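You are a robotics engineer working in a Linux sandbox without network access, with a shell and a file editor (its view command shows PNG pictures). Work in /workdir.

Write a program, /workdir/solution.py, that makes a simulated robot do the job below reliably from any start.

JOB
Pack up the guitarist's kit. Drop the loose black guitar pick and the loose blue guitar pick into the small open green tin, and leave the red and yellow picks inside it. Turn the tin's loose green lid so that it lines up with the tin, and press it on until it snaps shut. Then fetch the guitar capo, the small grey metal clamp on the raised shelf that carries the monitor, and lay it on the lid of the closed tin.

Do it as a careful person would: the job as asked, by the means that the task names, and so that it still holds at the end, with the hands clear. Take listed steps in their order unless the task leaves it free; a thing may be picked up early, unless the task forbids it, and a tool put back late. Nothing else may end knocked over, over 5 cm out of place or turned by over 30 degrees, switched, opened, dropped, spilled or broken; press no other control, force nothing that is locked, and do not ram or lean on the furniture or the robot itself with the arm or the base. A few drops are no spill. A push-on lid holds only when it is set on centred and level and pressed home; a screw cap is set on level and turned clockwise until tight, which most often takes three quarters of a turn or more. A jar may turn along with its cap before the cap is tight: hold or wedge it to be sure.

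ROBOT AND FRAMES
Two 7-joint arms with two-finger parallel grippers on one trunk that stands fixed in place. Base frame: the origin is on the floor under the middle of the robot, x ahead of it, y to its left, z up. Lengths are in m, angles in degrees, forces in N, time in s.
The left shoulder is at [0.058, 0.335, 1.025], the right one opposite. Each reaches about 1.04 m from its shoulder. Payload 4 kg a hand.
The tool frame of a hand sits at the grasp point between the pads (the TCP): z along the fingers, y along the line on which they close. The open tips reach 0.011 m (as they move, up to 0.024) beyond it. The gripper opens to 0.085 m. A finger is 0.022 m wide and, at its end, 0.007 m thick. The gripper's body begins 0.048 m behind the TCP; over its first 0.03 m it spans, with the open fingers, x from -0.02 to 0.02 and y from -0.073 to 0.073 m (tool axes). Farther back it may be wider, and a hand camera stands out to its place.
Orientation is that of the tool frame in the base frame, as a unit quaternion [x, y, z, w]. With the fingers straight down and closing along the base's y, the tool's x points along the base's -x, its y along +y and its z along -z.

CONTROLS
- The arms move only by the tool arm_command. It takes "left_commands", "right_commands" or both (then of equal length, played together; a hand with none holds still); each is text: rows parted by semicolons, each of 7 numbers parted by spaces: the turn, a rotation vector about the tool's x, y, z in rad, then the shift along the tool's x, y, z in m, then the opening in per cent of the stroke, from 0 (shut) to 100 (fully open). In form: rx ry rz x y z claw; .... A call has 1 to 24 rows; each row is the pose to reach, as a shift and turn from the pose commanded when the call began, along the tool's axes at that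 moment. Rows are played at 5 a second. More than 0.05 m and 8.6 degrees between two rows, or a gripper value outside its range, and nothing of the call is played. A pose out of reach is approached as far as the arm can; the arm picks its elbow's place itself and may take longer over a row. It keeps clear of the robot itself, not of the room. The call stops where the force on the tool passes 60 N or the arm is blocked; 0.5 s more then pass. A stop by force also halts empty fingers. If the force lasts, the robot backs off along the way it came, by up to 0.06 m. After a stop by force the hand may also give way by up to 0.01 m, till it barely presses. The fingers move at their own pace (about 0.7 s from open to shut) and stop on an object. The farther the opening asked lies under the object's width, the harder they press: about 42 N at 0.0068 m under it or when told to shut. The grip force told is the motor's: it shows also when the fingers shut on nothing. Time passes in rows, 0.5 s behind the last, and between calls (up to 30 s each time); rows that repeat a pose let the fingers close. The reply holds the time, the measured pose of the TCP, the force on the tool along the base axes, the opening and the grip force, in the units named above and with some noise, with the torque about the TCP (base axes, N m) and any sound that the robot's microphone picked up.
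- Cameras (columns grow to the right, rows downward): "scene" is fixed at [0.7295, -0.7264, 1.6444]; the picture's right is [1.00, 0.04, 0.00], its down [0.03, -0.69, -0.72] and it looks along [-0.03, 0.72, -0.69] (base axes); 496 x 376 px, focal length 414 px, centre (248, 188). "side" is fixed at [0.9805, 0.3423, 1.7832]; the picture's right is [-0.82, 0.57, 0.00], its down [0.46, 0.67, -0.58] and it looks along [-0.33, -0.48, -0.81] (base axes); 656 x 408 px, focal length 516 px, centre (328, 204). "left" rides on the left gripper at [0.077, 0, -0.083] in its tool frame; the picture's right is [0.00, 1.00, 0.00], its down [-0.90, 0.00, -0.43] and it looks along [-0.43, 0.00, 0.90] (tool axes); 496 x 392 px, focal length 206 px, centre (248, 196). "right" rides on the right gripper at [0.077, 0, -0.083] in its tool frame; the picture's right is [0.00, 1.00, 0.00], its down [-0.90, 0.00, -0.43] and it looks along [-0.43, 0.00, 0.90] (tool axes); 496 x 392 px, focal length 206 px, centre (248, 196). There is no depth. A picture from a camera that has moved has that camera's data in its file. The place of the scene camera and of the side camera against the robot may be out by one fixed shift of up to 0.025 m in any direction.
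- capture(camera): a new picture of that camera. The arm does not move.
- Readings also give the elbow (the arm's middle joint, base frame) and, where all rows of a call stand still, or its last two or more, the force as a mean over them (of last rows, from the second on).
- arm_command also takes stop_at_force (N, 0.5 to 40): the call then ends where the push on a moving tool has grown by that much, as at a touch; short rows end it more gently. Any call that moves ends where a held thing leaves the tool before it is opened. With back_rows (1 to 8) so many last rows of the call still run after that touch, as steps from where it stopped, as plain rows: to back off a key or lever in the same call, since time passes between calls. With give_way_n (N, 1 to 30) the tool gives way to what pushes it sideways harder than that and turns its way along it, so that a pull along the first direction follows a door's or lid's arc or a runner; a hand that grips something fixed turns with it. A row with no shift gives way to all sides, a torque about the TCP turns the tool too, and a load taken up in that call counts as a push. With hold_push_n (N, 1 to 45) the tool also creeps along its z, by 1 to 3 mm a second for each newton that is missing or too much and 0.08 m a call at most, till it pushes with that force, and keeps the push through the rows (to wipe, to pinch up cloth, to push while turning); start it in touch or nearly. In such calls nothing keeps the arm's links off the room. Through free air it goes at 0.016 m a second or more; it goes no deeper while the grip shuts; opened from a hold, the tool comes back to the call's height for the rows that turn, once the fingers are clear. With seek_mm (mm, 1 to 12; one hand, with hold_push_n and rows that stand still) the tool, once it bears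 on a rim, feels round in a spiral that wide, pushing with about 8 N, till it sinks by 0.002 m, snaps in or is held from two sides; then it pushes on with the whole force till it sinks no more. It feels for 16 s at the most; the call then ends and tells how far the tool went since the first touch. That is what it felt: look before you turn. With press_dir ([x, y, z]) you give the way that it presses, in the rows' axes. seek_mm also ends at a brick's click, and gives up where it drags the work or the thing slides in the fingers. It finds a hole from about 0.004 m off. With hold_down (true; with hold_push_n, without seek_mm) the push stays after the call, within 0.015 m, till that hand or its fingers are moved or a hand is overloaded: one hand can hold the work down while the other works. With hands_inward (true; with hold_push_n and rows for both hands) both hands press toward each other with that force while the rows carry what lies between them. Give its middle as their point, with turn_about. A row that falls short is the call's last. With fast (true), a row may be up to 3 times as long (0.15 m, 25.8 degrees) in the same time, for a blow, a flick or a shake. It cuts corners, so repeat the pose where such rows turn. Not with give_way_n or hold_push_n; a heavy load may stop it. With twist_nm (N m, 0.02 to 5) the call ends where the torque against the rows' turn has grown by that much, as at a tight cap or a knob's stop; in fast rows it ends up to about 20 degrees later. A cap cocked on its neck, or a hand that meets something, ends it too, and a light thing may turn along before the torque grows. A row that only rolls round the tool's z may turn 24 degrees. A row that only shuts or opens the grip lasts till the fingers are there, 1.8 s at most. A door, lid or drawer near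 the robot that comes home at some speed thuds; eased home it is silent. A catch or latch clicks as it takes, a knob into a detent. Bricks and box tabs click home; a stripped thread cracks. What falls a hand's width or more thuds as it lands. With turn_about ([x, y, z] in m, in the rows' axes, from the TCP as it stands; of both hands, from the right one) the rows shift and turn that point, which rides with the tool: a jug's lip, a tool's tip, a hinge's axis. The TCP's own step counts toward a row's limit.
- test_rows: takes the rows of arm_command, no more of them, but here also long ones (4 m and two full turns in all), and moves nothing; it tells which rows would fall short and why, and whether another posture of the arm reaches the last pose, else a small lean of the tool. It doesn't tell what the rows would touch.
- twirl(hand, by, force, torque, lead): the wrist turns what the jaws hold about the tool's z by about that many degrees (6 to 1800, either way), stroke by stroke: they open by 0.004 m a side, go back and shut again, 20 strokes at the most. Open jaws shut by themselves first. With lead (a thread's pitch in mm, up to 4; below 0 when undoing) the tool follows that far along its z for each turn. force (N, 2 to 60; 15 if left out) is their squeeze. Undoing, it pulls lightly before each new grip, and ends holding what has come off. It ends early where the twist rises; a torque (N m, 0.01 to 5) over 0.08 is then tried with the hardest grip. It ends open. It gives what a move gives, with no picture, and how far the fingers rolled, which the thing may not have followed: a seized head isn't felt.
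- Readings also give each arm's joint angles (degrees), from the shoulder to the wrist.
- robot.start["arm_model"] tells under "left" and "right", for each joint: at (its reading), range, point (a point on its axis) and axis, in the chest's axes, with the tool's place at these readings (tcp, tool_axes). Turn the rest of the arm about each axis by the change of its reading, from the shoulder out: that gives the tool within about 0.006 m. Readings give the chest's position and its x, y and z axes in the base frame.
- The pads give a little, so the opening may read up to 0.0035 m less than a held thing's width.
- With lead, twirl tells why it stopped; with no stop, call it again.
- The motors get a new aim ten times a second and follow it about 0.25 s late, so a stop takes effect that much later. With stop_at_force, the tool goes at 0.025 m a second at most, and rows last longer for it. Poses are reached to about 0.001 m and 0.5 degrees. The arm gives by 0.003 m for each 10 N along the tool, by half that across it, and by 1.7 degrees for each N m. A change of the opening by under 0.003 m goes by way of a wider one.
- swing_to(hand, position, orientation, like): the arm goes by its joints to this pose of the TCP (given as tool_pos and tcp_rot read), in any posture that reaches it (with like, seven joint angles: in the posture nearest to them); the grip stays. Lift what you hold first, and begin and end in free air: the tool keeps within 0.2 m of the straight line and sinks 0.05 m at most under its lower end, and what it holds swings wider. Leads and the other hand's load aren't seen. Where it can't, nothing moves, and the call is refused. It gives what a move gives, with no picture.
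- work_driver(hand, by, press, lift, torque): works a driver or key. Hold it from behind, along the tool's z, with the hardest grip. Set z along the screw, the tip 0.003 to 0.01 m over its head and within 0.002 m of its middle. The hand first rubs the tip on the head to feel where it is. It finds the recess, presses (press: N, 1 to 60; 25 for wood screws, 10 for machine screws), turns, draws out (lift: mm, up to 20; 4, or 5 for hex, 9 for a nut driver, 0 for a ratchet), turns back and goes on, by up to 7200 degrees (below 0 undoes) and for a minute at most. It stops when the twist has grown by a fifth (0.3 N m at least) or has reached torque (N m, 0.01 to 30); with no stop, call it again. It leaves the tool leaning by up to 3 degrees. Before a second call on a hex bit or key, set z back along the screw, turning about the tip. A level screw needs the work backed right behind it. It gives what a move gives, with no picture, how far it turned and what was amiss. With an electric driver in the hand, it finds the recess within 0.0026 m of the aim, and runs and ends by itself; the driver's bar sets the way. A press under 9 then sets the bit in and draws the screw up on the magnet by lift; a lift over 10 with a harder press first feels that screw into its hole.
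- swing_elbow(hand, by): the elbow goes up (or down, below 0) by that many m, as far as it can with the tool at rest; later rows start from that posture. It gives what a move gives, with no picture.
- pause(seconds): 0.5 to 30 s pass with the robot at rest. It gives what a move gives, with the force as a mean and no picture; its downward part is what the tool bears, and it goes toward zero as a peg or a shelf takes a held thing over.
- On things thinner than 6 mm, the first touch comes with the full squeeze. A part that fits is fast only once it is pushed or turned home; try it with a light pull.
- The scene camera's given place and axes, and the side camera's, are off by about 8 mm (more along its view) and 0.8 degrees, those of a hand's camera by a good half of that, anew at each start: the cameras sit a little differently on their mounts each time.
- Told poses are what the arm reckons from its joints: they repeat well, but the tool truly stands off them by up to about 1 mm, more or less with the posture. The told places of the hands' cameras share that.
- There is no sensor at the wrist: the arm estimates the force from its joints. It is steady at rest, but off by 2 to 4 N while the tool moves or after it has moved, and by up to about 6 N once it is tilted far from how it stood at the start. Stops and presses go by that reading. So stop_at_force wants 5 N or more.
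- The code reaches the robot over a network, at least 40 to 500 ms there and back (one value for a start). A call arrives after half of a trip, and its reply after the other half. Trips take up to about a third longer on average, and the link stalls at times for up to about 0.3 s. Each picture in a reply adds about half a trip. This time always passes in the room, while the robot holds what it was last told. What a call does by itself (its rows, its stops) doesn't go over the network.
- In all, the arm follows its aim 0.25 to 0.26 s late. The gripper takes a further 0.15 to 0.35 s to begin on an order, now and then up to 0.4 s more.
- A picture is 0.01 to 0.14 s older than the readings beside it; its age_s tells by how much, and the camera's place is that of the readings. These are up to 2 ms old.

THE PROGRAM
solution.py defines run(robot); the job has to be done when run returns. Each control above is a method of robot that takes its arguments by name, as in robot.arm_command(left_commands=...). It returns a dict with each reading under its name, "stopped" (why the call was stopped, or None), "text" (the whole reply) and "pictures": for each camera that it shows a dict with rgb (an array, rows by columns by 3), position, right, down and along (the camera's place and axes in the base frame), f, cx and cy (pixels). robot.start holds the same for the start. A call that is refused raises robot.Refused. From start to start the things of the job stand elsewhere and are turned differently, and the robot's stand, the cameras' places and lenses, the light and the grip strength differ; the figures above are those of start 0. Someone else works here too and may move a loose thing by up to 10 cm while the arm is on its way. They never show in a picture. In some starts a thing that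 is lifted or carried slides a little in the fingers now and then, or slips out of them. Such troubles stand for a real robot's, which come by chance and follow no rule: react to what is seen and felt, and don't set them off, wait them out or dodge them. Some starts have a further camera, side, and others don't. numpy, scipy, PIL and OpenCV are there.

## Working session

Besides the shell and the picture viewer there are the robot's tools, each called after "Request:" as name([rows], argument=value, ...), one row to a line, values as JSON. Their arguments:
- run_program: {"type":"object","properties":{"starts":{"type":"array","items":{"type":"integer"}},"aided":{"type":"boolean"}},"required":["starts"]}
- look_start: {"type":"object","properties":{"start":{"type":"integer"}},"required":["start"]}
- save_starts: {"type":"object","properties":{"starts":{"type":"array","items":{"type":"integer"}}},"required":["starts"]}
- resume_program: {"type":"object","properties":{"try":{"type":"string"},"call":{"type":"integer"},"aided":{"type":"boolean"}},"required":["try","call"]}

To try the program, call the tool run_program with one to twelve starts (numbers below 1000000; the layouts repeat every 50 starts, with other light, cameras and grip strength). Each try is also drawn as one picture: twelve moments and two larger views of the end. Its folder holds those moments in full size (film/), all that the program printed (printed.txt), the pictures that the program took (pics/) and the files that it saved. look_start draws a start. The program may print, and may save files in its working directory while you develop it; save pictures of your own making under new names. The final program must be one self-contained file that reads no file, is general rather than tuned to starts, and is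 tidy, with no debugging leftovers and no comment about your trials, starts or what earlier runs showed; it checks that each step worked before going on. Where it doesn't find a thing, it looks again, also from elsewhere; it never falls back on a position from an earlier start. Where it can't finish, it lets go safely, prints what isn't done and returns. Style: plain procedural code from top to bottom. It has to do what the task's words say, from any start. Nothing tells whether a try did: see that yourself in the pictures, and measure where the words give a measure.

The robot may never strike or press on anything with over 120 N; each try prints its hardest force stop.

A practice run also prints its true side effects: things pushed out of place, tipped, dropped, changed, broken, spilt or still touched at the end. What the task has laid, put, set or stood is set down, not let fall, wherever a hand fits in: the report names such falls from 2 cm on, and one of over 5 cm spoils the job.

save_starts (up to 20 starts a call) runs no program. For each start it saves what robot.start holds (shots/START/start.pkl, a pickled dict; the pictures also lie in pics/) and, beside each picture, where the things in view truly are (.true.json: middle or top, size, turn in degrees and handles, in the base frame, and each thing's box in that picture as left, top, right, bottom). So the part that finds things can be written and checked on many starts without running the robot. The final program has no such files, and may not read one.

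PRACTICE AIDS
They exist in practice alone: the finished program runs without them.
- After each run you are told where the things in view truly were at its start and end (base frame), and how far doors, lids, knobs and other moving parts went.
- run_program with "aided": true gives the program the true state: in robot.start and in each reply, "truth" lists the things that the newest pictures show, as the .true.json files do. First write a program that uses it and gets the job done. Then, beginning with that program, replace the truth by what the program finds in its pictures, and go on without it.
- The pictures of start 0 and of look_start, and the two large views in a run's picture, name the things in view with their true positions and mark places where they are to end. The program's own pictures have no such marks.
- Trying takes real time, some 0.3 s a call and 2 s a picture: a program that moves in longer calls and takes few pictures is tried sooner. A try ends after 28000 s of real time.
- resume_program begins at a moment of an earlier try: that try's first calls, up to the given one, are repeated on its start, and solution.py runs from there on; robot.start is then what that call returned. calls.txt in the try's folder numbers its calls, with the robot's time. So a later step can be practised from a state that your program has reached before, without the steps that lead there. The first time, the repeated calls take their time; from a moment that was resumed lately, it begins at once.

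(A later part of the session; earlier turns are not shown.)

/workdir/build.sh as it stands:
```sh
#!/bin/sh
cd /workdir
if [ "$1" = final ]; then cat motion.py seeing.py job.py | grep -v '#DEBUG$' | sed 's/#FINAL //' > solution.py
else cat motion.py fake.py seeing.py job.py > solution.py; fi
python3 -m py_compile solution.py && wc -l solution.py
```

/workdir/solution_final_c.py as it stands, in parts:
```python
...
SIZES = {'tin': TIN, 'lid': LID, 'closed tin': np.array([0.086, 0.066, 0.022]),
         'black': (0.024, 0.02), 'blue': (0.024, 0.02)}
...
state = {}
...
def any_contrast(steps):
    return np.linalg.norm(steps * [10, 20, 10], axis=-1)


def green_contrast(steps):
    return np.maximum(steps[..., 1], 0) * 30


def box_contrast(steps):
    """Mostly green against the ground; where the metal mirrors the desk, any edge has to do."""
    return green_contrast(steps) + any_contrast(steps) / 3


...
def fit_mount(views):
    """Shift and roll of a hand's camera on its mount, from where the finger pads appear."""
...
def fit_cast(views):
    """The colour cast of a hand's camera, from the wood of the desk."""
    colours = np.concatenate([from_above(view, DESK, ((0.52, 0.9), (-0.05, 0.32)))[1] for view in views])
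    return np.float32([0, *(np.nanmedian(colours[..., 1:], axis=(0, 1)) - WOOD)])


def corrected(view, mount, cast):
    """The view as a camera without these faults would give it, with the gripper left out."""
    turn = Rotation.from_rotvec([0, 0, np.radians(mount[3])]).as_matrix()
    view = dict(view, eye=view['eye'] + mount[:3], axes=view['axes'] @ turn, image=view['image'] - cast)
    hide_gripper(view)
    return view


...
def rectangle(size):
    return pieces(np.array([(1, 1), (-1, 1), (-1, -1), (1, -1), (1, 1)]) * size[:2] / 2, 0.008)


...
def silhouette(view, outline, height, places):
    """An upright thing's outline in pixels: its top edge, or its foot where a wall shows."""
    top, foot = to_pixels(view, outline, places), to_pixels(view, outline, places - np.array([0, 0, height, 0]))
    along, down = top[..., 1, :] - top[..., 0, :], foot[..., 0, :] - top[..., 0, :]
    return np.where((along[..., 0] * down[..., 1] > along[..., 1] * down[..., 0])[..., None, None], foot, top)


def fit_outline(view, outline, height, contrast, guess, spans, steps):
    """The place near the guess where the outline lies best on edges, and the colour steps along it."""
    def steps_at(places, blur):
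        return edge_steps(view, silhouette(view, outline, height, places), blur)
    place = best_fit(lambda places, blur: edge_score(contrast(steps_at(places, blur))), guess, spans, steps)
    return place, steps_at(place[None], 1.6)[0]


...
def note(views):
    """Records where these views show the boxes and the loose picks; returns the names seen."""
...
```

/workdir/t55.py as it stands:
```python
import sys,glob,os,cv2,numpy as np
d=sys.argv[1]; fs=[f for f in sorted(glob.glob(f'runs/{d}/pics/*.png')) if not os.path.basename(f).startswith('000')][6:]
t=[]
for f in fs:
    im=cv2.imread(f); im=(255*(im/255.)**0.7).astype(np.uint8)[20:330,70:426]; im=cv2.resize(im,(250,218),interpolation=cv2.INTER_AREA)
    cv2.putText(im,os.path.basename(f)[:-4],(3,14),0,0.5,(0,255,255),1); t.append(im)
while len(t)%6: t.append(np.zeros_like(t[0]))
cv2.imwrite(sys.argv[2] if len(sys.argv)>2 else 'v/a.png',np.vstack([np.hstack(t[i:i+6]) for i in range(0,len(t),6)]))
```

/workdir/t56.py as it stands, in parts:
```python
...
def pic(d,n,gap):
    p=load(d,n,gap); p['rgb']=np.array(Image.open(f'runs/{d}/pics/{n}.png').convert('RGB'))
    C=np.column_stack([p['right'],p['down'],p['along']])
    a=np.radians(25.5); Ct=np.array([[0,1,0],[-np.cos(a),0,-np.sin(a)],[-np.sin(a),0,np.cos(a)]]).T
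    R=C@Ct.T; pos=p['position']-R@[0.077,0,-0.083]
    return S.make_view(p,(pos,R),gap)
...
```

```bash
cd /workdir && cat t56.py | head -50; cat t58.py | head -50; grep -n 'DEBUG' seeing.py job.py motion.py | head -70
```

```text
import json,sys,numpy as np
from PIL import Image
import importlib.util
sp=importlib.util.spec_from_file_location('s','solution.py'); S=importlib.util.module_from_spec(sp); sp.loader.exec_module(S)
np.set_printoptions(precision=4,suppress=True)
def load(d,n,gap):
    j=json.load(open(f'runs/{d}/pics/{n}.json')); p={k:np.array(v) if isinstance(v,list) else v for k,v in j.items()}
    return p
def pic(d,n,gap):
    p=load(d,n,gap); p['rgb']=np.array(Image.open(f'runs/{d}/pics/{n}.png').convert('RGB'))
    C=np.column_stack([p['right'],p['down'],p['along']])
    a=np.radians(25.5); Ct=np.array([[0,1,0],[-np.cos(a),0,-np.sin(a)],[-np.sin(a),0,np.cos(a)]]).T
    R=C@Ct.T; pos=p['position']-R@[0.077,0,-0.083]
    return S.make_view(p,(pos,R),gap)
if __name__=='__main__':
    d='088_start511'
    own=[pic(d,n,0.085) for n in ('007_left','009_left','011_left')]
    print(own[0]['tool'])
    mount=S.fit_mount(own); cast=S.fit_cast([S.corrected(v,mount,0) for v in own]); print(mount,cast)
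    S.state.update(places={},keyboard=[],loose=[],cover='lid',lid_handled=False)
    for n in ('102_left','107_left'):
        v=S.corrected(pic(d,n,0.085),mount,cast); print(S.note([v]),S.state['places'])
    S.state['lid_handled']=True
    for n in ('115_left','141_left'):
        v=S.corrected(pic(d,n,0.065),mount,cast); pos,R=v['tool']
        S.state['left']={}; S.adopt('left',pos,R); az,lean=S.state['left']['az'],S.state['left']['lean']
        guess=[*(pos-S.lid_pose(np.array([0,0,0,az]),az,lean)[0]),az]; print(pos,az,lean,np.array(guess))
        place,steps=S.fit_outline(v,S.rectangle(S.LID),S.LID[2],S.box_contrast,guess,(0.014,0.014,0.008,4),(0.002,0.002,0.002,2))
        print(place,np.isfinite(steps[:,1]).mean(),(S.box_contrast(steps)>1.3).mean(),(S.green_contrast(steps)>1.3).mean())
        S.hide(v,S.to_pixels(v,S.rectangle(S.LID),place[None]))
        tin=S.state['places']['tin']
        place,steps=S.fit_outline(v,S.rectangle(S.TIN),S.TIN[2],S.box_contrast,tin,(0.003,0.003,0,2),(0.0015,0.0015,1,1))
        print('tin',place,np.isfinite(steps[:,1]).mean(),(S.box_contrast(steps)>1.3).mean(),(S.green_contrast(steps)>1.3).mean())
import pickle,glob,sys,os,numpy as np,importlib.util,cv2
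os.chdir('/tmp'); sp=importlib.util.spec_from_file_location('s','/workdir/solution.py'); S=importlib.util.module_from_spec(sp); sp.loader.exec_module(S); os.chdir('/workdir')
def st(steps): return np.round([np.isfinite(steps[:,1]).mean(),(S.box_contrast(steps)>1.3).mean(),(S.green_contrast(steps)>1.3).mean()],2)
for d in sorted(glob.glob('runs/'+sys.argv[1])):
    try: L=pickle.load(open(d+'/log.pkl','rb'))
    except Exception: continue
    for i,e in enumerate(L):
        if e['tag']!='bring_lid': continue
        v=S.corrected(S.make_view(e['pic'],e['pose'],e['gap']),e['mount'],e['cast']); pos,R=e['pose']
        S.state.update(places=dict(e['places']),keyboard=[],loose=[],cover='lid',lid_handled=True); h=e['hand']
        S.state[h]={}; S.adopt(h,pos,R); az,lean=S.state[h]['az'],S.state[h]['lean']
        guess=[*(pos-S.lid_pose(np.array([0,0,0,az]),az,lean)[0]),az]
        place,steps=S.fit_outline(v,S.rectangle(S.LID),S.LID[2],S.box_contrast,guess,(0.014,0.014,0.008,4),(0.002,0.002,0.002,2))
        S.hide(v,S.to_pixels(v,S.rectangle(S.LID),place[None])); tin=e['places']['tin']
        p2,s2=S.fit_outline(v,S.rectangle(S.TIN),S.TIN[2],S.box_contrast,tin,(0.003,0.003,0,2),(0.0015,0.0015,1,1))
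        print(d[5:],i,'lid',((place-guess)*[1000,1000,1000,1]).round(1),st(steps),'tin',((p2-tin)*[1000,1000,1000,1]).round(1),st(s2),flush=True)
        if d.endswith('616') and i==15: cv2.imwrite('v/a.png',e['pic']['rgb'][...,::-1])
job.py:7:    state['truth'] = reply.get('truth')#DEBUG
job.py:10:    log_view(hand, picture, reply)#DEBUG
job.py:40:    report(seen)#DEBUG
job.py:56:        say('MOUNT', hand, mount, cast)#DEBUG
job.py:60:    say('KEYBOARD', state['keyboard'])#DEBUG
job.py:76:    say('SEARCH', name)#DEBUG
job.py:99:    report({name: place for _, _, place in found})#DEBUG
job.py:154:    say('SLIDE', name, plan)#DEBUG
job.py:229:        say('PINCH', name, plan, holds_pick(hand))#DEBUG
job.py:273:    say('INTIN', [(round(float(q), 2), n) for q, n, _ in found])#DEBUG
job.py:289:    say('WIPE', pick)#DEBUG
job.py:324:        say('CARRIED', name, let_go_inside)#DEBUG
job.py:537:        say('SNAP', state['snapped'])#DEBUG
job.py:552:        say('LID', plan)#DEBUG
job.py:555:            say('NUDGE', turning)#DEBUG
job.py:644:    say('SEARCH capo', near)#DEBUG
job.py:664:    report({'capo': seen})#DEBUG
job.py:735:        say('TURN OVER', spot, az)#DEBUG
job.py:748:        say('CAPO', capo, plan)#DEBUG
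job.py:754:        if held: say('LAID', laid)#DEBUG
job.py:768:        report({'capo': capo})#DEBUG
job.py:804:    finally: dump()#DEBUG
motion.py:240:        trace(hand, part[-1], options)#DEBUG
motion.py:245:            if astray and not state['reply']['stopped']: say('ASTRAY')#DEBUG
motion.py:283:    if len(way) > 2 or tight: say('ROUTE', [(c - start)[:3] for c in way[1:]], tight)#DEBUG
motion.py:318:    say('HEIGHT', hand, round(arm['too_high'] * 1000, 1))#DEBUG
motion.py:334:        say('UNWIND', hand, state['reply']['stopped'], read(hand, 'joint angles'))#DEBUG
```

```bash
cd /workdir && cat > t59.py <<'E'
import t56, numpy as np, sys
from t56 import S, pic
d='092_start745'
cal={}
for h,ns in (('left',('007_left','009_left','011_left')),('right',('015_right','018_right','020_right'))):
    own=[pic(d,n,0.085) for n in ns]
    mount=S.fit_mount(own); cast=S.fit_cast([S.corrected(v,mount,0) for v in own]); cal[h]=mount,cast; print(h,mount,cast)
true=np.array([0.63,-0.077,0.842,96])
for n,gap in (('098_left',0.085),('153_right',0.085),('171_left',0.047),('173_left',0.047),('184_right',0.085),('196_left',0.047),('198_left',0.047),('208_right',.085),('233_right',0.069),('235_right',0.069)):
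    S.state.update(places={'closed tin':true.copy()},keyboard=[],loose=[],cover='closed tin',lid_handled=True)
    v=S.corrected(pic(d,n,gap),*cal[n[4:]])
    print(n,S.note([v]),S.state['places'])
    place,steps=S.fit_outline(v,S.rectangle(S.SIZES['closed tin']),0.022,S.box_contrast,true,(0.01,0.01,0,6),(0.002,0.002,1,2))
    print('   ',place,np.isfinite(steps[:,1]).mean().round(2),(S.box_contrast(steps)>1.3).mean().round(2),(S.green_contrast(steps)>1.3).mean().round(2))
    print('   g',np.round(S.green_contrast(steps),1)); print('   a',np.round(S.any_contrast(steps),1))
E
python3 t59.py
```

```text
left [-0.0019  0.0003  0.0106 -0.125 ] [0.     0.0345 0.036 ]
right [ 0.0046 -0.0003 -0.0002 -0.225 ] [ 0.     -0.0555 -0.0355]
098_left ['closed tin'] {'closed tin': array([ 0.6286, -0.0764,  0.842 ,  5.4688])}
    [ 0.6382 -0.0856  0.842  95.1875] 0.89 0.45 0.45
   g [0.1 0.  0.  0.1 0.  0.  0.  0.  0.2 0.  nan nan nan nan 0.1 0.2 0.  0.
 0.  0.  0.4 3.2 3.2 3.6 3.6 3.6 3.7 3.8 3.8 3.3 3.3 2.9 2.8 2.8 2.9 2.8
 3.1 3.1]
   a [0.3 0.2 0.1 0.1 0.1 0.1 0.2 0.1 0.5 0.7 nan nan nan nan 0.2 0.2 0.  0.1
 0.  0.1 0.4 2.4 3.7 4.2 4.2 4.1 4.3 4.5 4.7 3.2 4.8 4.4 3.  2.8 4.7 5.5
 5.2 4.6]
153_right ['closed tin'] {'closed tin': array([ 0.629 , -0.0772,  0.842 ,  5.4688])}
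    [ 0.6395 -0.087   0.842  95.4375] 1.0 0.45 0.45
   g [0.1 0.  0.  0.  0.  0.  0.1 0.2 0.3 0.  0.  0.1 0.3 0.1 0.1 0.  0.  0.
 0.1 0.4 0.  1.6 4.2 4.2 4.3 3.9 3.7 3.8 3.9 3.  2.8 3.8 4.  3.9 3.8 3.9
 3.6 3.8]
   a [0.2 0.2 0.1 0.2 0.2 0.1 0.1 0.2 0.9 0.8 0.4 0.6 0.6 0.5 0.6 0.7 0.6 0.5
 0.5 0.8 0.2 1.7 4.9 4.9 5.2 5.  4.8 4.3 4.2 3.6 3.5 3.9 4.5 4.6 4.5 4.6
 3.9 4. ]
171_left [] {'closed tin': array([ 0.63 , -0.077,  0.842, 96.   ])}
    [ 0.6401 -0.0865  0.842  95.875 ] 1.0 0.45 0.45
   g [0.  0.  0.  0.  0.  0.  0.  0.  0.  0.  0.1 0.  0.1 0.1 0.  0.  0.  0.
 0.1 0.  0.  1.9 3.8 3.4 3.4 3.7 3.6 3.7 3.4 3.  2.9 3.5 3.6 3.5 3.4 3.4
 3.4 3.3]
   a [0.2 0.3 0.3 0.3 0.3 0.3 0.3 0.3 0.3 0.3 0.4 0.4 0.3 0.3 0.4 0.4 0.5 0.4
 0.3 0.4 0.7 1.6 4.4 4.7 4.5 4.7 4.1 3.8 3.3 2.9 2.8 3.4 3.7 3.7 4.  3.8
 3.6 3.7]
173_left [] {'closed tin': array([ 0.63 , -0.077,  0.842, 96.   ])}
    [ 0.621  -0.0888  0.842  97.75  ] 0.61 0.39 0.37
   g [3.5 3.3 3.1 3.  2.9 2.9 3.  2.7 0.1 0.  0.  0.1 nan nan nan nan nan nan
 nan nan nan nan nan nan nan nan nan 0.  0.  0.  1.3 1.6 1.8 1.5 1.7 0.9
 1.7 1.2]
   a [5.9 5.  2.9 2.1 2.6 3.5 4.1 3.9 0.8 0.6 0.6 0.2 nan nan nan nan nan nan
 nan nan nan nan nan nan nan nan nan 0.3 0.3 0.1 1.3 1.4 1.3 1.2 1.4 1.
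 1.3 2.3]
184_right ['closed tin'] {'closed tin': array([ 0.6287, -0.0775,  0.842 ,  5.3125])}
    [ 0.6397 -0.0873  0.842  95.625 ] 1.0 0.45 0.42
   g [0.  0.  0.1 0.1 0.  0.  0.1 0.  0.  0.  0.2 0.  0.1 0.  0.1 0.  0.  0.
 0.  0.  0.2 1.1 3.7 4.  4.1 3.4 3.5 4.4 3.8 3.6 4.2 4.1 4.4 4.  3.6 3.5
 3.6 3.6]
   a [0.1 0.1 0.2 0.3 0.4 0.5 0.5 0.4 0.5 0.4 0.3 0.  0.1 0.1 0.1 0.2 0.2 0.4
 0.3 0.2 0.2 1.  3.5 4.5 5.  4.9 5.  5.9 5.2 4.4 4.7 6.1 6.5 5.5 4.9 4.3
 4.4 4.3]
196_left [] {'closed tin': array([ 0.63 , -0.077,  0.842, 96.   ])}
    [ 0.6399 -0.0886  0.842  95.5   ] 0.89 0.42 0.42
   g [0.  0.  0.  0.  0.1 0.  0.  0.1 0.1 0.1 0.1 0.  0.  0.  0.  0.  0.  nan
 nan nan nan 0.2 3.4 3.5 3.5 3.3 3.1 3.3 3.4 3.5 3.4 3.6 3.9 3.8 3.1 3.
 3.  3.3]
   a [0.2 0.1 0.2 0.3 0.2 0.2 0.2 0.1 0.2 0.2 0.2 0.  0.2 0.1 0.1 0.1 0.1 nan
 nan nan nan 0.3 4.1 4.5 5.2 5.5 5.5 5.3 5.2 5.1 4.9 7.7 8.7 8.7 9.3 8.7
 8.4 8.3]
198_left [] {'closed tin': array([ 0.63 , -0.077,  0.842, 96.   ])}
    [ 0.6204 -0.0894  0.842  97.6875] 0.58 0.39 0.34
   g [3.7 3.6 3.3 3.1 3.  2.8 3.1 2.6 0.  0.  0.  nan nan nan nan nan nan nan
 nan nan nan nan nan nan nan nan nan 0.  0.  0.  1.7 0.7 1.6 1.6 1.1 1.1
 1.4 1.4]
   a [6.7 5.3 3.1 2.2 2.5 3.2 4.  3.6 0.6 0.6 0.5 nan nan nan nan nan nan nan
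 nan nan nan nan nan nan nan nan nan 0.3 0.3 0.2 1.4 0.5 1.3 1.2 0.8 0.8
 1.1 1.6]
208_right ['closed tin'] {'closed tin': array([ 0.6288, -0.0781,  0.842 ,  5.4688])}
    [ 0.6398 -0.0881  0.842  95.5625] 1.0 0.42 0.42
   g [0.1 0.2 0.2 0.1 0.  0.1 0.2 0.2 0.  0.  0.  0.  0.  0.  0.  0.1 0.  0.
 0.  0.1 0.2 1.  4.2 4.3 4.1 3.7 3.7 3.9 4.2 3.9 4.3 4.6 4.4 4.2 3.6 3.5
 3.2 3.7]
   a [0.1 0.2 0.4 0.2 0.6 0.4 0.4 0.3 0.5 0.5 0.2 0.1 0.2 0.1 0.1 0.1 0.1 0.2
 0.2 0.2 0.2 0.9 3.9 4.6 5.2 5.3 5.1 5.6 5.3 4.4 4.9 6.3 6.1 5.4 4.7 4.5
 4.1 4.4]
233_right [] {'closed tin': array([ 0.63 , -0.077,  0.842, 96.   ])}
    [ 0.6195 -0.0648  0.842  95.1875] 0.84 0.47 0.47
   g [0.  2.1 3.8 3.4 3.4 3.5 3.7 3.6 3.8 3.7 3.3 3.2 3.2 3.4 3.2 3.3 2.9 3.4
 3.4 0.  0.  0.1 0.2 0.  0.2 0.1 0.  nan nan nan nan nan nan 0.2 0.  0.
 0.  0. ]
   a [0.2 2.2 4.9 5.2 5.4 5.5 5.4 4.9 4.1 3.7 2.7 3.5 4.3 3.9 3.9 3.9 4.2 5.
 5.2 0.1 0.1 0.1 0.1 0.  0.2 0.1 0.5 nan nan nan nan nan nan 0.1 0.2 0.2
 0.2 0.1]
235_right [] {'closed tin': array([ 0.63 , -0.077,  0.842, 96.   ])}
    [ 0.6201 -0.0662  0.842  95.3125] 0.45 0.45 0.45
   g [nan nan 3.9 3.7 3.3 3.5 3.2 3.4 3.5 2.7 1.7 2.1 2.2 2.2 2.1 2.1 2.5 2.6
 2.6 nan nan nan nan nan nan nan nan nan nan nan nan nan nan nan nan nan
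 nan nan]
   a [nan nan 4.4 4.9 5.2 5.4 5.2 5.3 5.3 2.5 2.2 1.9 1.7 1.9 2.1 2.  2.1 1.7
 1.8 nan nan nan nan nan nan nan nan nan nan nan nan nan nan nan nan nan
 nan nan]
```

```bash
cd /workdir && cat > t59.py <<'E'
import t56, numpy as np, sys, cv2
from t56 import S, pic
d='092_start745'
cal={}
for h,ns in (('left',('007_left','009_left','011_left')),('right',('015_right','018_right','020_right'))):
    own=[pic(d,n,0.085) for n in ns]
    mount=S.fit_mount(own); cast=S.fit_cast([S.corrected(v,mount,0) for v in own]); cal[h]=mount,cast; print(h,mount,cast)
true=np.array([0.629,-0.077,0.842,5.5])
of=S.fit_box
def fb(view,name,guess,*a,**k):
    r=of(view,name,guess,*a,**k); print('     fit',name,np.round(guess,3),r); return r
S.fit_box=fb
for n,gap in (('171_left',0.047),('173_left',0.047),('196_left',0.047),('198_left',0.047),('233_right',0.069),('235_right',0.069)):
    S.state.update(places={'closed tin':true.copy()},keyboard=[],loose=[],cover='closed tin',lid_handled=True)
    v=S.corrected(pic(d,n,gap),*cal[n[4:]])
    print(n,v['tool'][0]); print(S.note([v]),S.state['places'])
    place,steps=S.fit_outline(v,S.rectangle(S.SIZES['closed tin']),0.022,S.box_contrast,true,(0.01,0.01,0,6),(0.002,0.002,1,2))
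    print('   ',place,np.isfinite(steps[:,1]).mean().round(2),(S.box_contrast(steps)>1.3).mean().round(2),(S.green_contrast(steps)>1.3).mean().round(2))
E
python3 t59.py
```

```text
left [-0.0019  0.0003  0.0106 -0.125 ] [0.     0.0345 0.036 ]
right [ 0.0046 -0.0003 -0.0002 -0.225 ] [ 0.     -0.0555 -0.0355]
171_left [ 0.57   -0.1705  0.8953]
     fit closed tin [ 0.615 -0.074  0.842  0.   ] []
[] {'closed tin': array([ 0.629, -0.077,  0.842,  5.5  ])}
    [ 0.6292 -0.0776  0.842   5.8125] 1.0 0.71 0.71
173_left [0.5604 0.0736 0.8967]
     fit closed tin [ 0.612 -0.08   0.842  0.   ] []
[] {'closed tin': array([ 0.629, -0.077,  0.842,  5.5  ])}
    [ 0.6291 -0.0749  0.842   6.8125] 0.63 0.47 0.34
196_left [0.56   0.0023 0.8948]
     fit closed tin [ 0.648 -0.077  0.842  0.   ] []
[] {'closed tin': array([ 0.629, -0.077,  0.842,  5.5  ])}
    [ 0.6288 -0.0796  0.842   5.625 ] 1.0 0.71 0.71
198_left [0.5585 0.0729 0.8954]
     fit closed tin [ 0.612 -0.077  0.842  0.   ] []
[] {'closed tin': array([ 0.629, -0.077,  0.842,  5.5  ])}
    [ 0.6285 -0.0751  0.842   6.125 ] 0.63 0.5 0.34
233_right [ 0.5532 -0.1784  0.8872]
     fit closed tin [ 0.618 -0.075  0.842  0.   ] []
[] {'closed tin': array([ 0.629, -0.077,  0.842,  5.5  ])}
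    [ 0.6296 -0.0739  0.842   4.6875] 0.84 0.63 0.63
235_right [ 0.5588 -0.2478  0.888 ]
     fit closed tin [ 0.61  -0.089  0.842  0.   ] []
[] {'closed tin': array([ 0.629, -0.077,  0.842,  5.5  ])}
    [ 0.631  -0.0752  0.842   5.375 ] 0.47 0.47 0.47
```

```bash
cd /workdir && cat > t60.py <<'E'
import t56, numpy as np, sys, cv2
from t56 import S, pic
d='092_start745'
cal={}
for h,ns in (('left',('007_left','009_left','011_left')),('right',('015_right','018_right','020_right'))):
    own=[pic(d,n,0.085) for n in ns]
    mount=S.fit_mount(own); cast=S.fit_cast([S.corrected(v,mount,0) for v in own]); cal[h]=mount,cast
true=np.array([0.629,-0.077,0.842,5.5]); T=[]
for n,gap in (('171_left',0.047),('196_left',0.047),('233_right',0.069)):
    v=S.corrected(pic(d,n,gap),*cal[n[4:]])
    o=S.rectangle(S.SIZES['closed tin'])
    place,steps=S.fit_outline(v,o,0.022,S.box_contrast,true,(0.01,0.01,0,6),(0.002,0.002,1,2))
    print(n,np.round(S.green_contrast(steps),1),np.round(S.any_contrast(steps),1))
    px=S.silhouette(v,o,0.022,place[None])[0]
    im=cv2.imread(f'runs/{d}/pics/{n}.png'); im=(255*(im/255.)**0.6).astype(np.uint8); im=cv2.resize(im,None,fx=3,fy=3,interpolation=cv2.INTER_CUBIC)
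    for (a,b),g in zip(px,S.box_contrast(steps)):
        cv2.circle(im,tuple(((a+b)/2*3+1).astype(int)),2,(0,255,0) if g>1.3 else (0,0,255),-1)
    c=(px.reshape(-1,2).mean(0)*3).astype(int); im=cv2.copyMakeBorder(im,300,300,300,300,0)
    T.append(im[c[1]+50:c[1]+550,c[0]+50:c[0]+550])
cv2.imwrite('v/a.png',np.hstack(T))
E
python3 t60.py
```

```text
171_left [2.9 3.5 3.6 3.5 3.5 3.4 3.4 3.3 3.3 3.3 3.1 3.  3.1 3.2 3.1 3.  3.1 3.2
 3.3 0.3 0.6 0.6 0.5 0.6 0.3 0.4 0.4 0.7 0.5 0.5 3.6 3.5 3.3 3.7 3.7 3.7
 3.4 3. ] [2.8 3.3 3.7 3.8 3.9 4.  3.5 3.6 3.9 3.9 3.7 4.  5.1 5.7 5.9 5.8 5.5 4.8
 3.6 0.8 0.8 0.6 0.9 1.1 0.9 1.  0.9 1.1 1.4 1.1 3.9 4.6 4.5 4.7 4.2 3.8
 3.3 2.9]
196_left [3.4 3.6 3.8 3.8 3.1 3.1 2.9 3.2 3.2 3.  3.5 3.2 3.1 3.5 3.2 3.1 3.  2.7
 1.5 0.2 0.2 0.2 0.2 0.2 0.3 0.3 0.3 0.3 0.5 0.2 2.1 3.6 3.5 3.3 3.1 3.2
 3.3 3.5] [4.8 7.6 8.6 8.7 9.4 8.9 8.6 8.3 8.5 7.7 6.6 8.1 8.7 6.9 5.1 3.  2.4 2.
 1.2 0.3 0.3 0.3 0.3 0.4 0.4 0.4 0.4 0.4 0.4 0.4 2.5 4.4 5.  5.4 5.6 5.3
 5.3 5.2]
233_right [nan nan nan 0.3 0.  0.  0.1 0.1 0.2 0.  0.  3.7 3.3 3.3 3.5 3.3 3.4 3.3
 2.9 2.7 3.  3.3 3.1 3.2 3.2 3.  3.7 3.3 3.5 3.6 3.3 2.6 2.8 2.5 2.4 nan
 nan nan] [nan nan nan 0.4 0.3 0.3 0.3 0.2 0.4 0.4 0.2 4.7 5.  4.9 4.8 4.2 3.6 3.1
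 2.4 3.1 4.3 4.  3.9 3.9 4.1 4.5 5.2 5.2 5.2 5.  3.5 2.9 2.6 2.6 2.3 nan
 nan nan]
```

View /workdir/v/a.png

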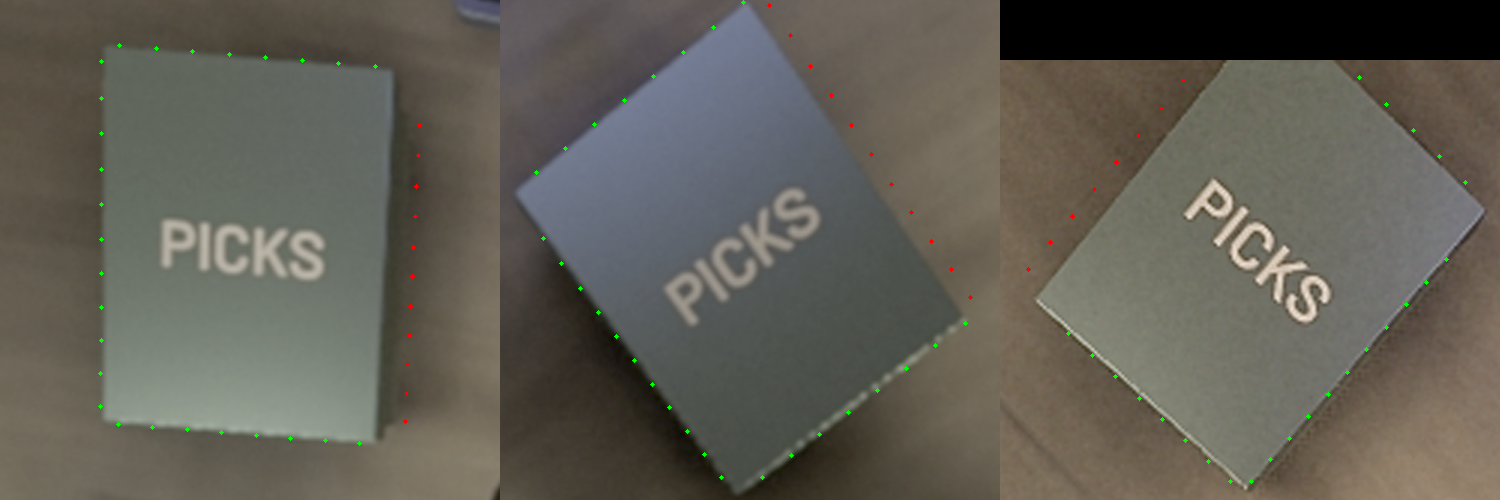

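```bash
cd /workdir && python3 t55.py 092_start737 v/a.png; python3 t55.py 092_start739 v/b.png
```

```text
(no output)
```

View /workdir/v/a.png

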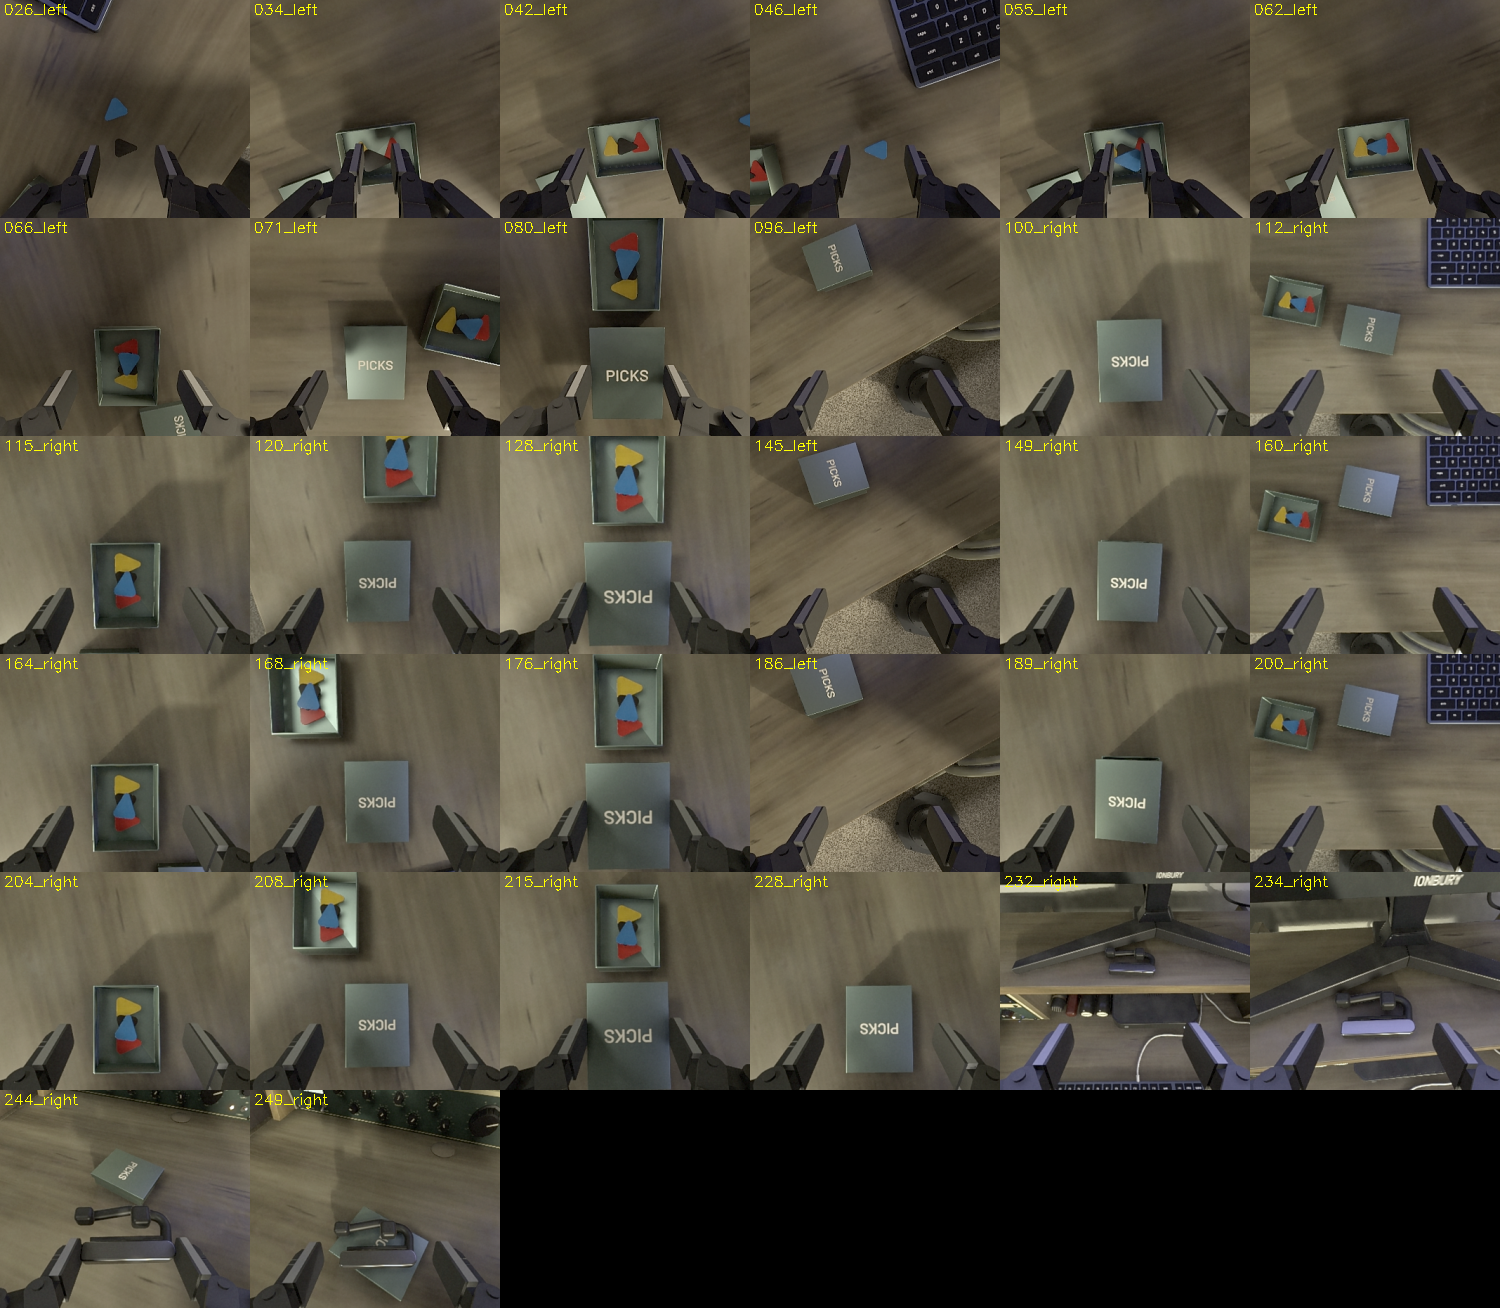

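View /workdir/v/b.png

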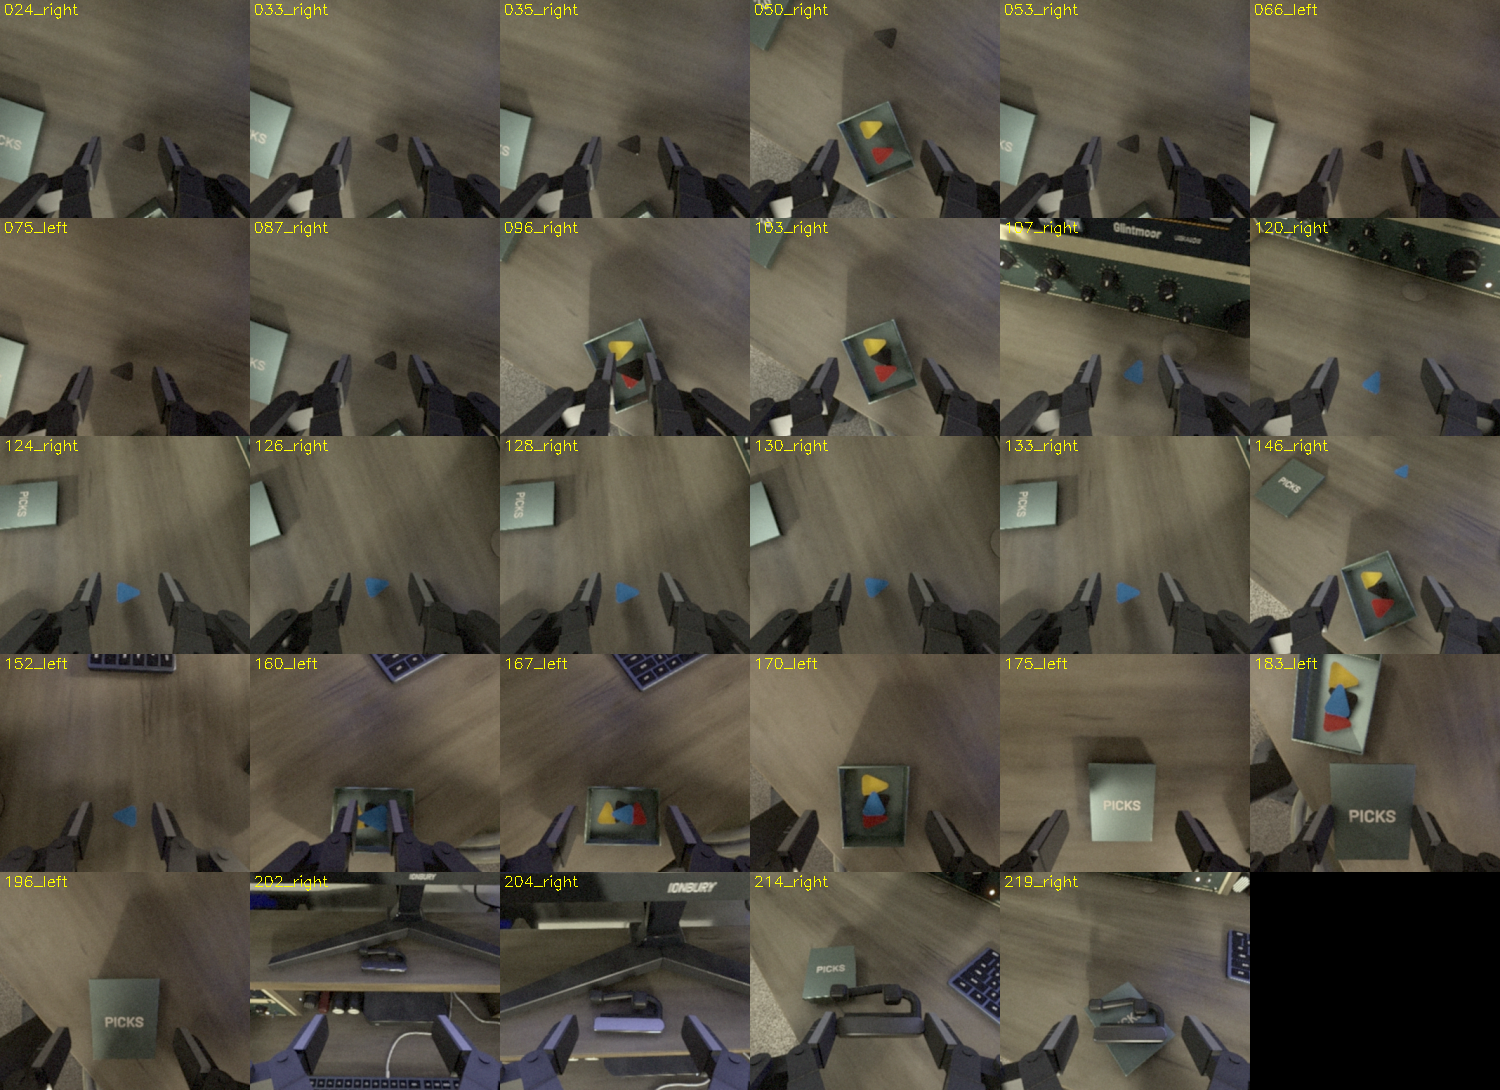

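```bash
cd /workdir && for s in 735 740 741; do python3 t55.py 092_start$s v/t$s.png; done; python3 - <<'E'
import cv2,numpy as np
ims=[cv2.imread(f'/workdir/v/t{s}.png') for s in (735,740,741)]
im=np.vstack([cv2.copyMakeBorder(i,0,8,0,0,0,value=(255,255,255)) for i in ims]); print(im.shape)
cv2.imwrite('/workdir/v/a.png',cv2.resize(im,None,fx=0.66,fy=0.66,interpolation=cv2.INTER_AREA))
E
./build.sh; cat tr.sh
```

```text
(2858, 1500, 3)
1588 solution.py
#!/bin/sh
sed 's/np.float64//g; s/{.stop_at_force.: \([0-9]*\)}/s\1/; s/; the commanded pose is now the measured one//; s/err \[[^]]*\]//; s/stopped in row/row/' | cut -c1-${1:-170}
```

View /workdir/v/a.png

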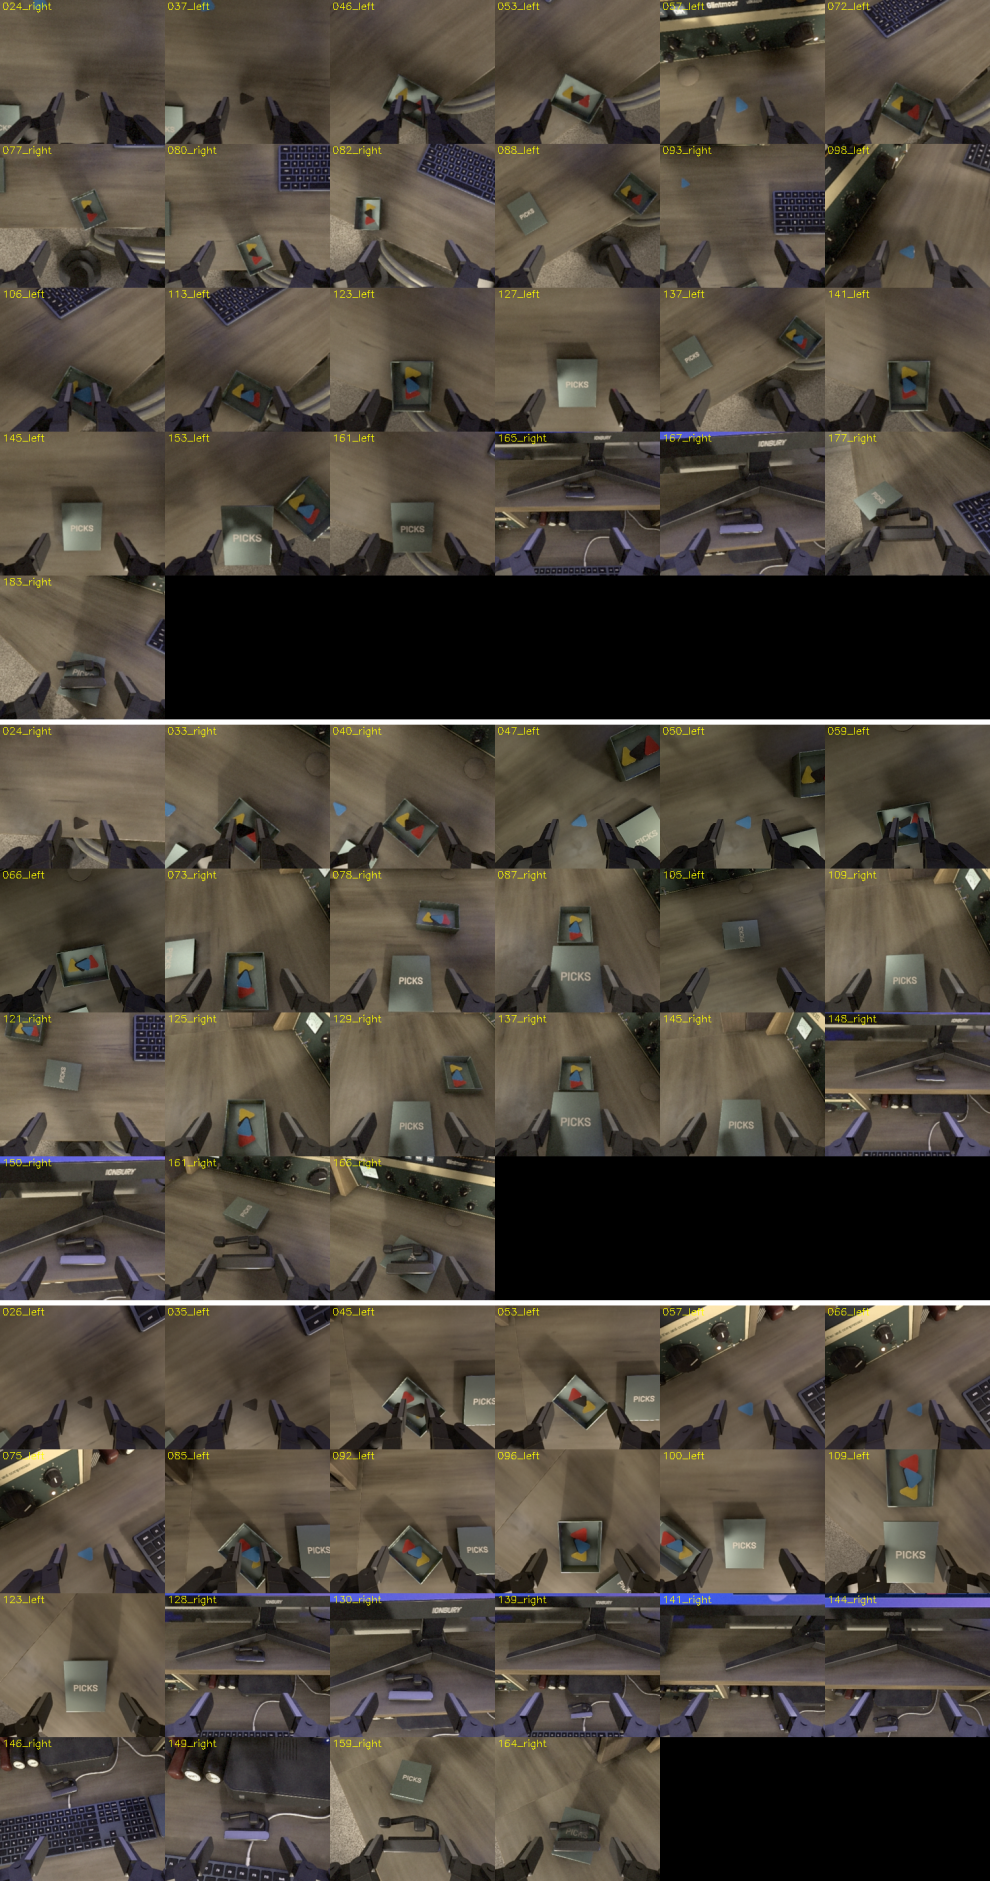

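Request:
run_program(starts=[737])

```text
start 737: the program ran to its end; ended at 198 s after 105 calls; force stops 0; side effects: none; picture: runs/093_start737/film.png
truly, at the start (base frame, m): guitar pick middle [0.617, -0.018, 0.821], turned -63.0 degrees; pick tin middle [0.673, 0.106, 0.83], turned -13.0 degrees; guitar pick middle [0.649, -0.048, 0.821], turned 160.0 degrees; guitar capo middle [0.988, -0.308, 0.987], turned -93.0 degrees; tin lid middle [0.63, 0.2, 0.824], turned -90.0 degrees; guitar pick middle [0.679, 0.124, 0.825], turned 77.0 degrees; guitar pick middle [0.671, 0.089, 0.825], turned 77.0 degrees
truly, at the end (base frame, m): guitar pick middle [0.673, 0.098, 0.826], turned -21.0 degrees; pick tin middle [0.677, 0.099, 0.83], turned -13.0 degrees; guitar pick middle [0.678, 0.098, 0.827], turned 161.0 degrees; guitar capo middle [0.681, 0.104, 0.853], turned -69.0 degrees; tin lid middle [0.677, 0.099, 0.839], turned 167.0 degrees; gel wrist rest middle [0.596, -0.61, 0.828]; keypad zero key middle [0.71, -0.472, 0.827], slid to -0.0 (shut 0.0, open 0.002); pop filter middle [0.378, -0.865, 1.02], turned to -0.0 degrees (shut 0.0, open -60.0); second ctrl key middle [0.71, -0.376, 0.827], slid to -0.0 (shut 0.0, open 0.002); keypad enter key middle [0.719, -0.517, 0.827], slid to -0.0 (shut 0.0, open 0.002); menu key middle [0.71, -0.332, 0.827], slid to -0.0 (shut 0.0, open 0.002); second shift key middle [0.728, -0.364, 0.827], slid to -0.0 (shut 0.0, open 0.002); second alt key middle [0.71, -0.309, 0.827], slid to -0.0 (shut 0.0, open 0.002); instant print middle [0.825, 0.472, 0.981], turned -86.0 degrees; slash key middle [0.728, -0.33, 0.827], slid to -0.0 (shut 0.0, open 0.002)
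truly, parts that move: forward arrow key slides from 0 (shut) to 2 (open) mm: -0 at the start, -0 to -0 on the way, -0 at the end; keypad zero key slides from 0 (shut) to 2 (open) mm: -0 at the start, -0 to -0 on the way, -0 at the end; down arrow key slides from 0 (shut) to 2 (open) mm: -0 at the start, -0 to -0 on the way, -0 at the end; back arrow key slides from 0 (shut) to 2 (open) mm: -0 at the start, -0 to -0 on the way, -0 at the end; keypad dot key slides from 0 (shut) to 2 (open) mm: -0 at the start, -0 to -0 on the way, -0 at the end; second ctrl key slides from 0 (shut) to 2 (open) mm: -0 at the start, -0 to -0 on the way, -0 at the end; pop filter turns from 0 (shut) to -60 (open) degrees: -0 at the start, -0 to -0 on the way, -0 at the end; second fn key slides from 0 (shut) to 2 (open) mm: -0 at the start, -0 to -0 on the way, -0 at the end
Done.
```

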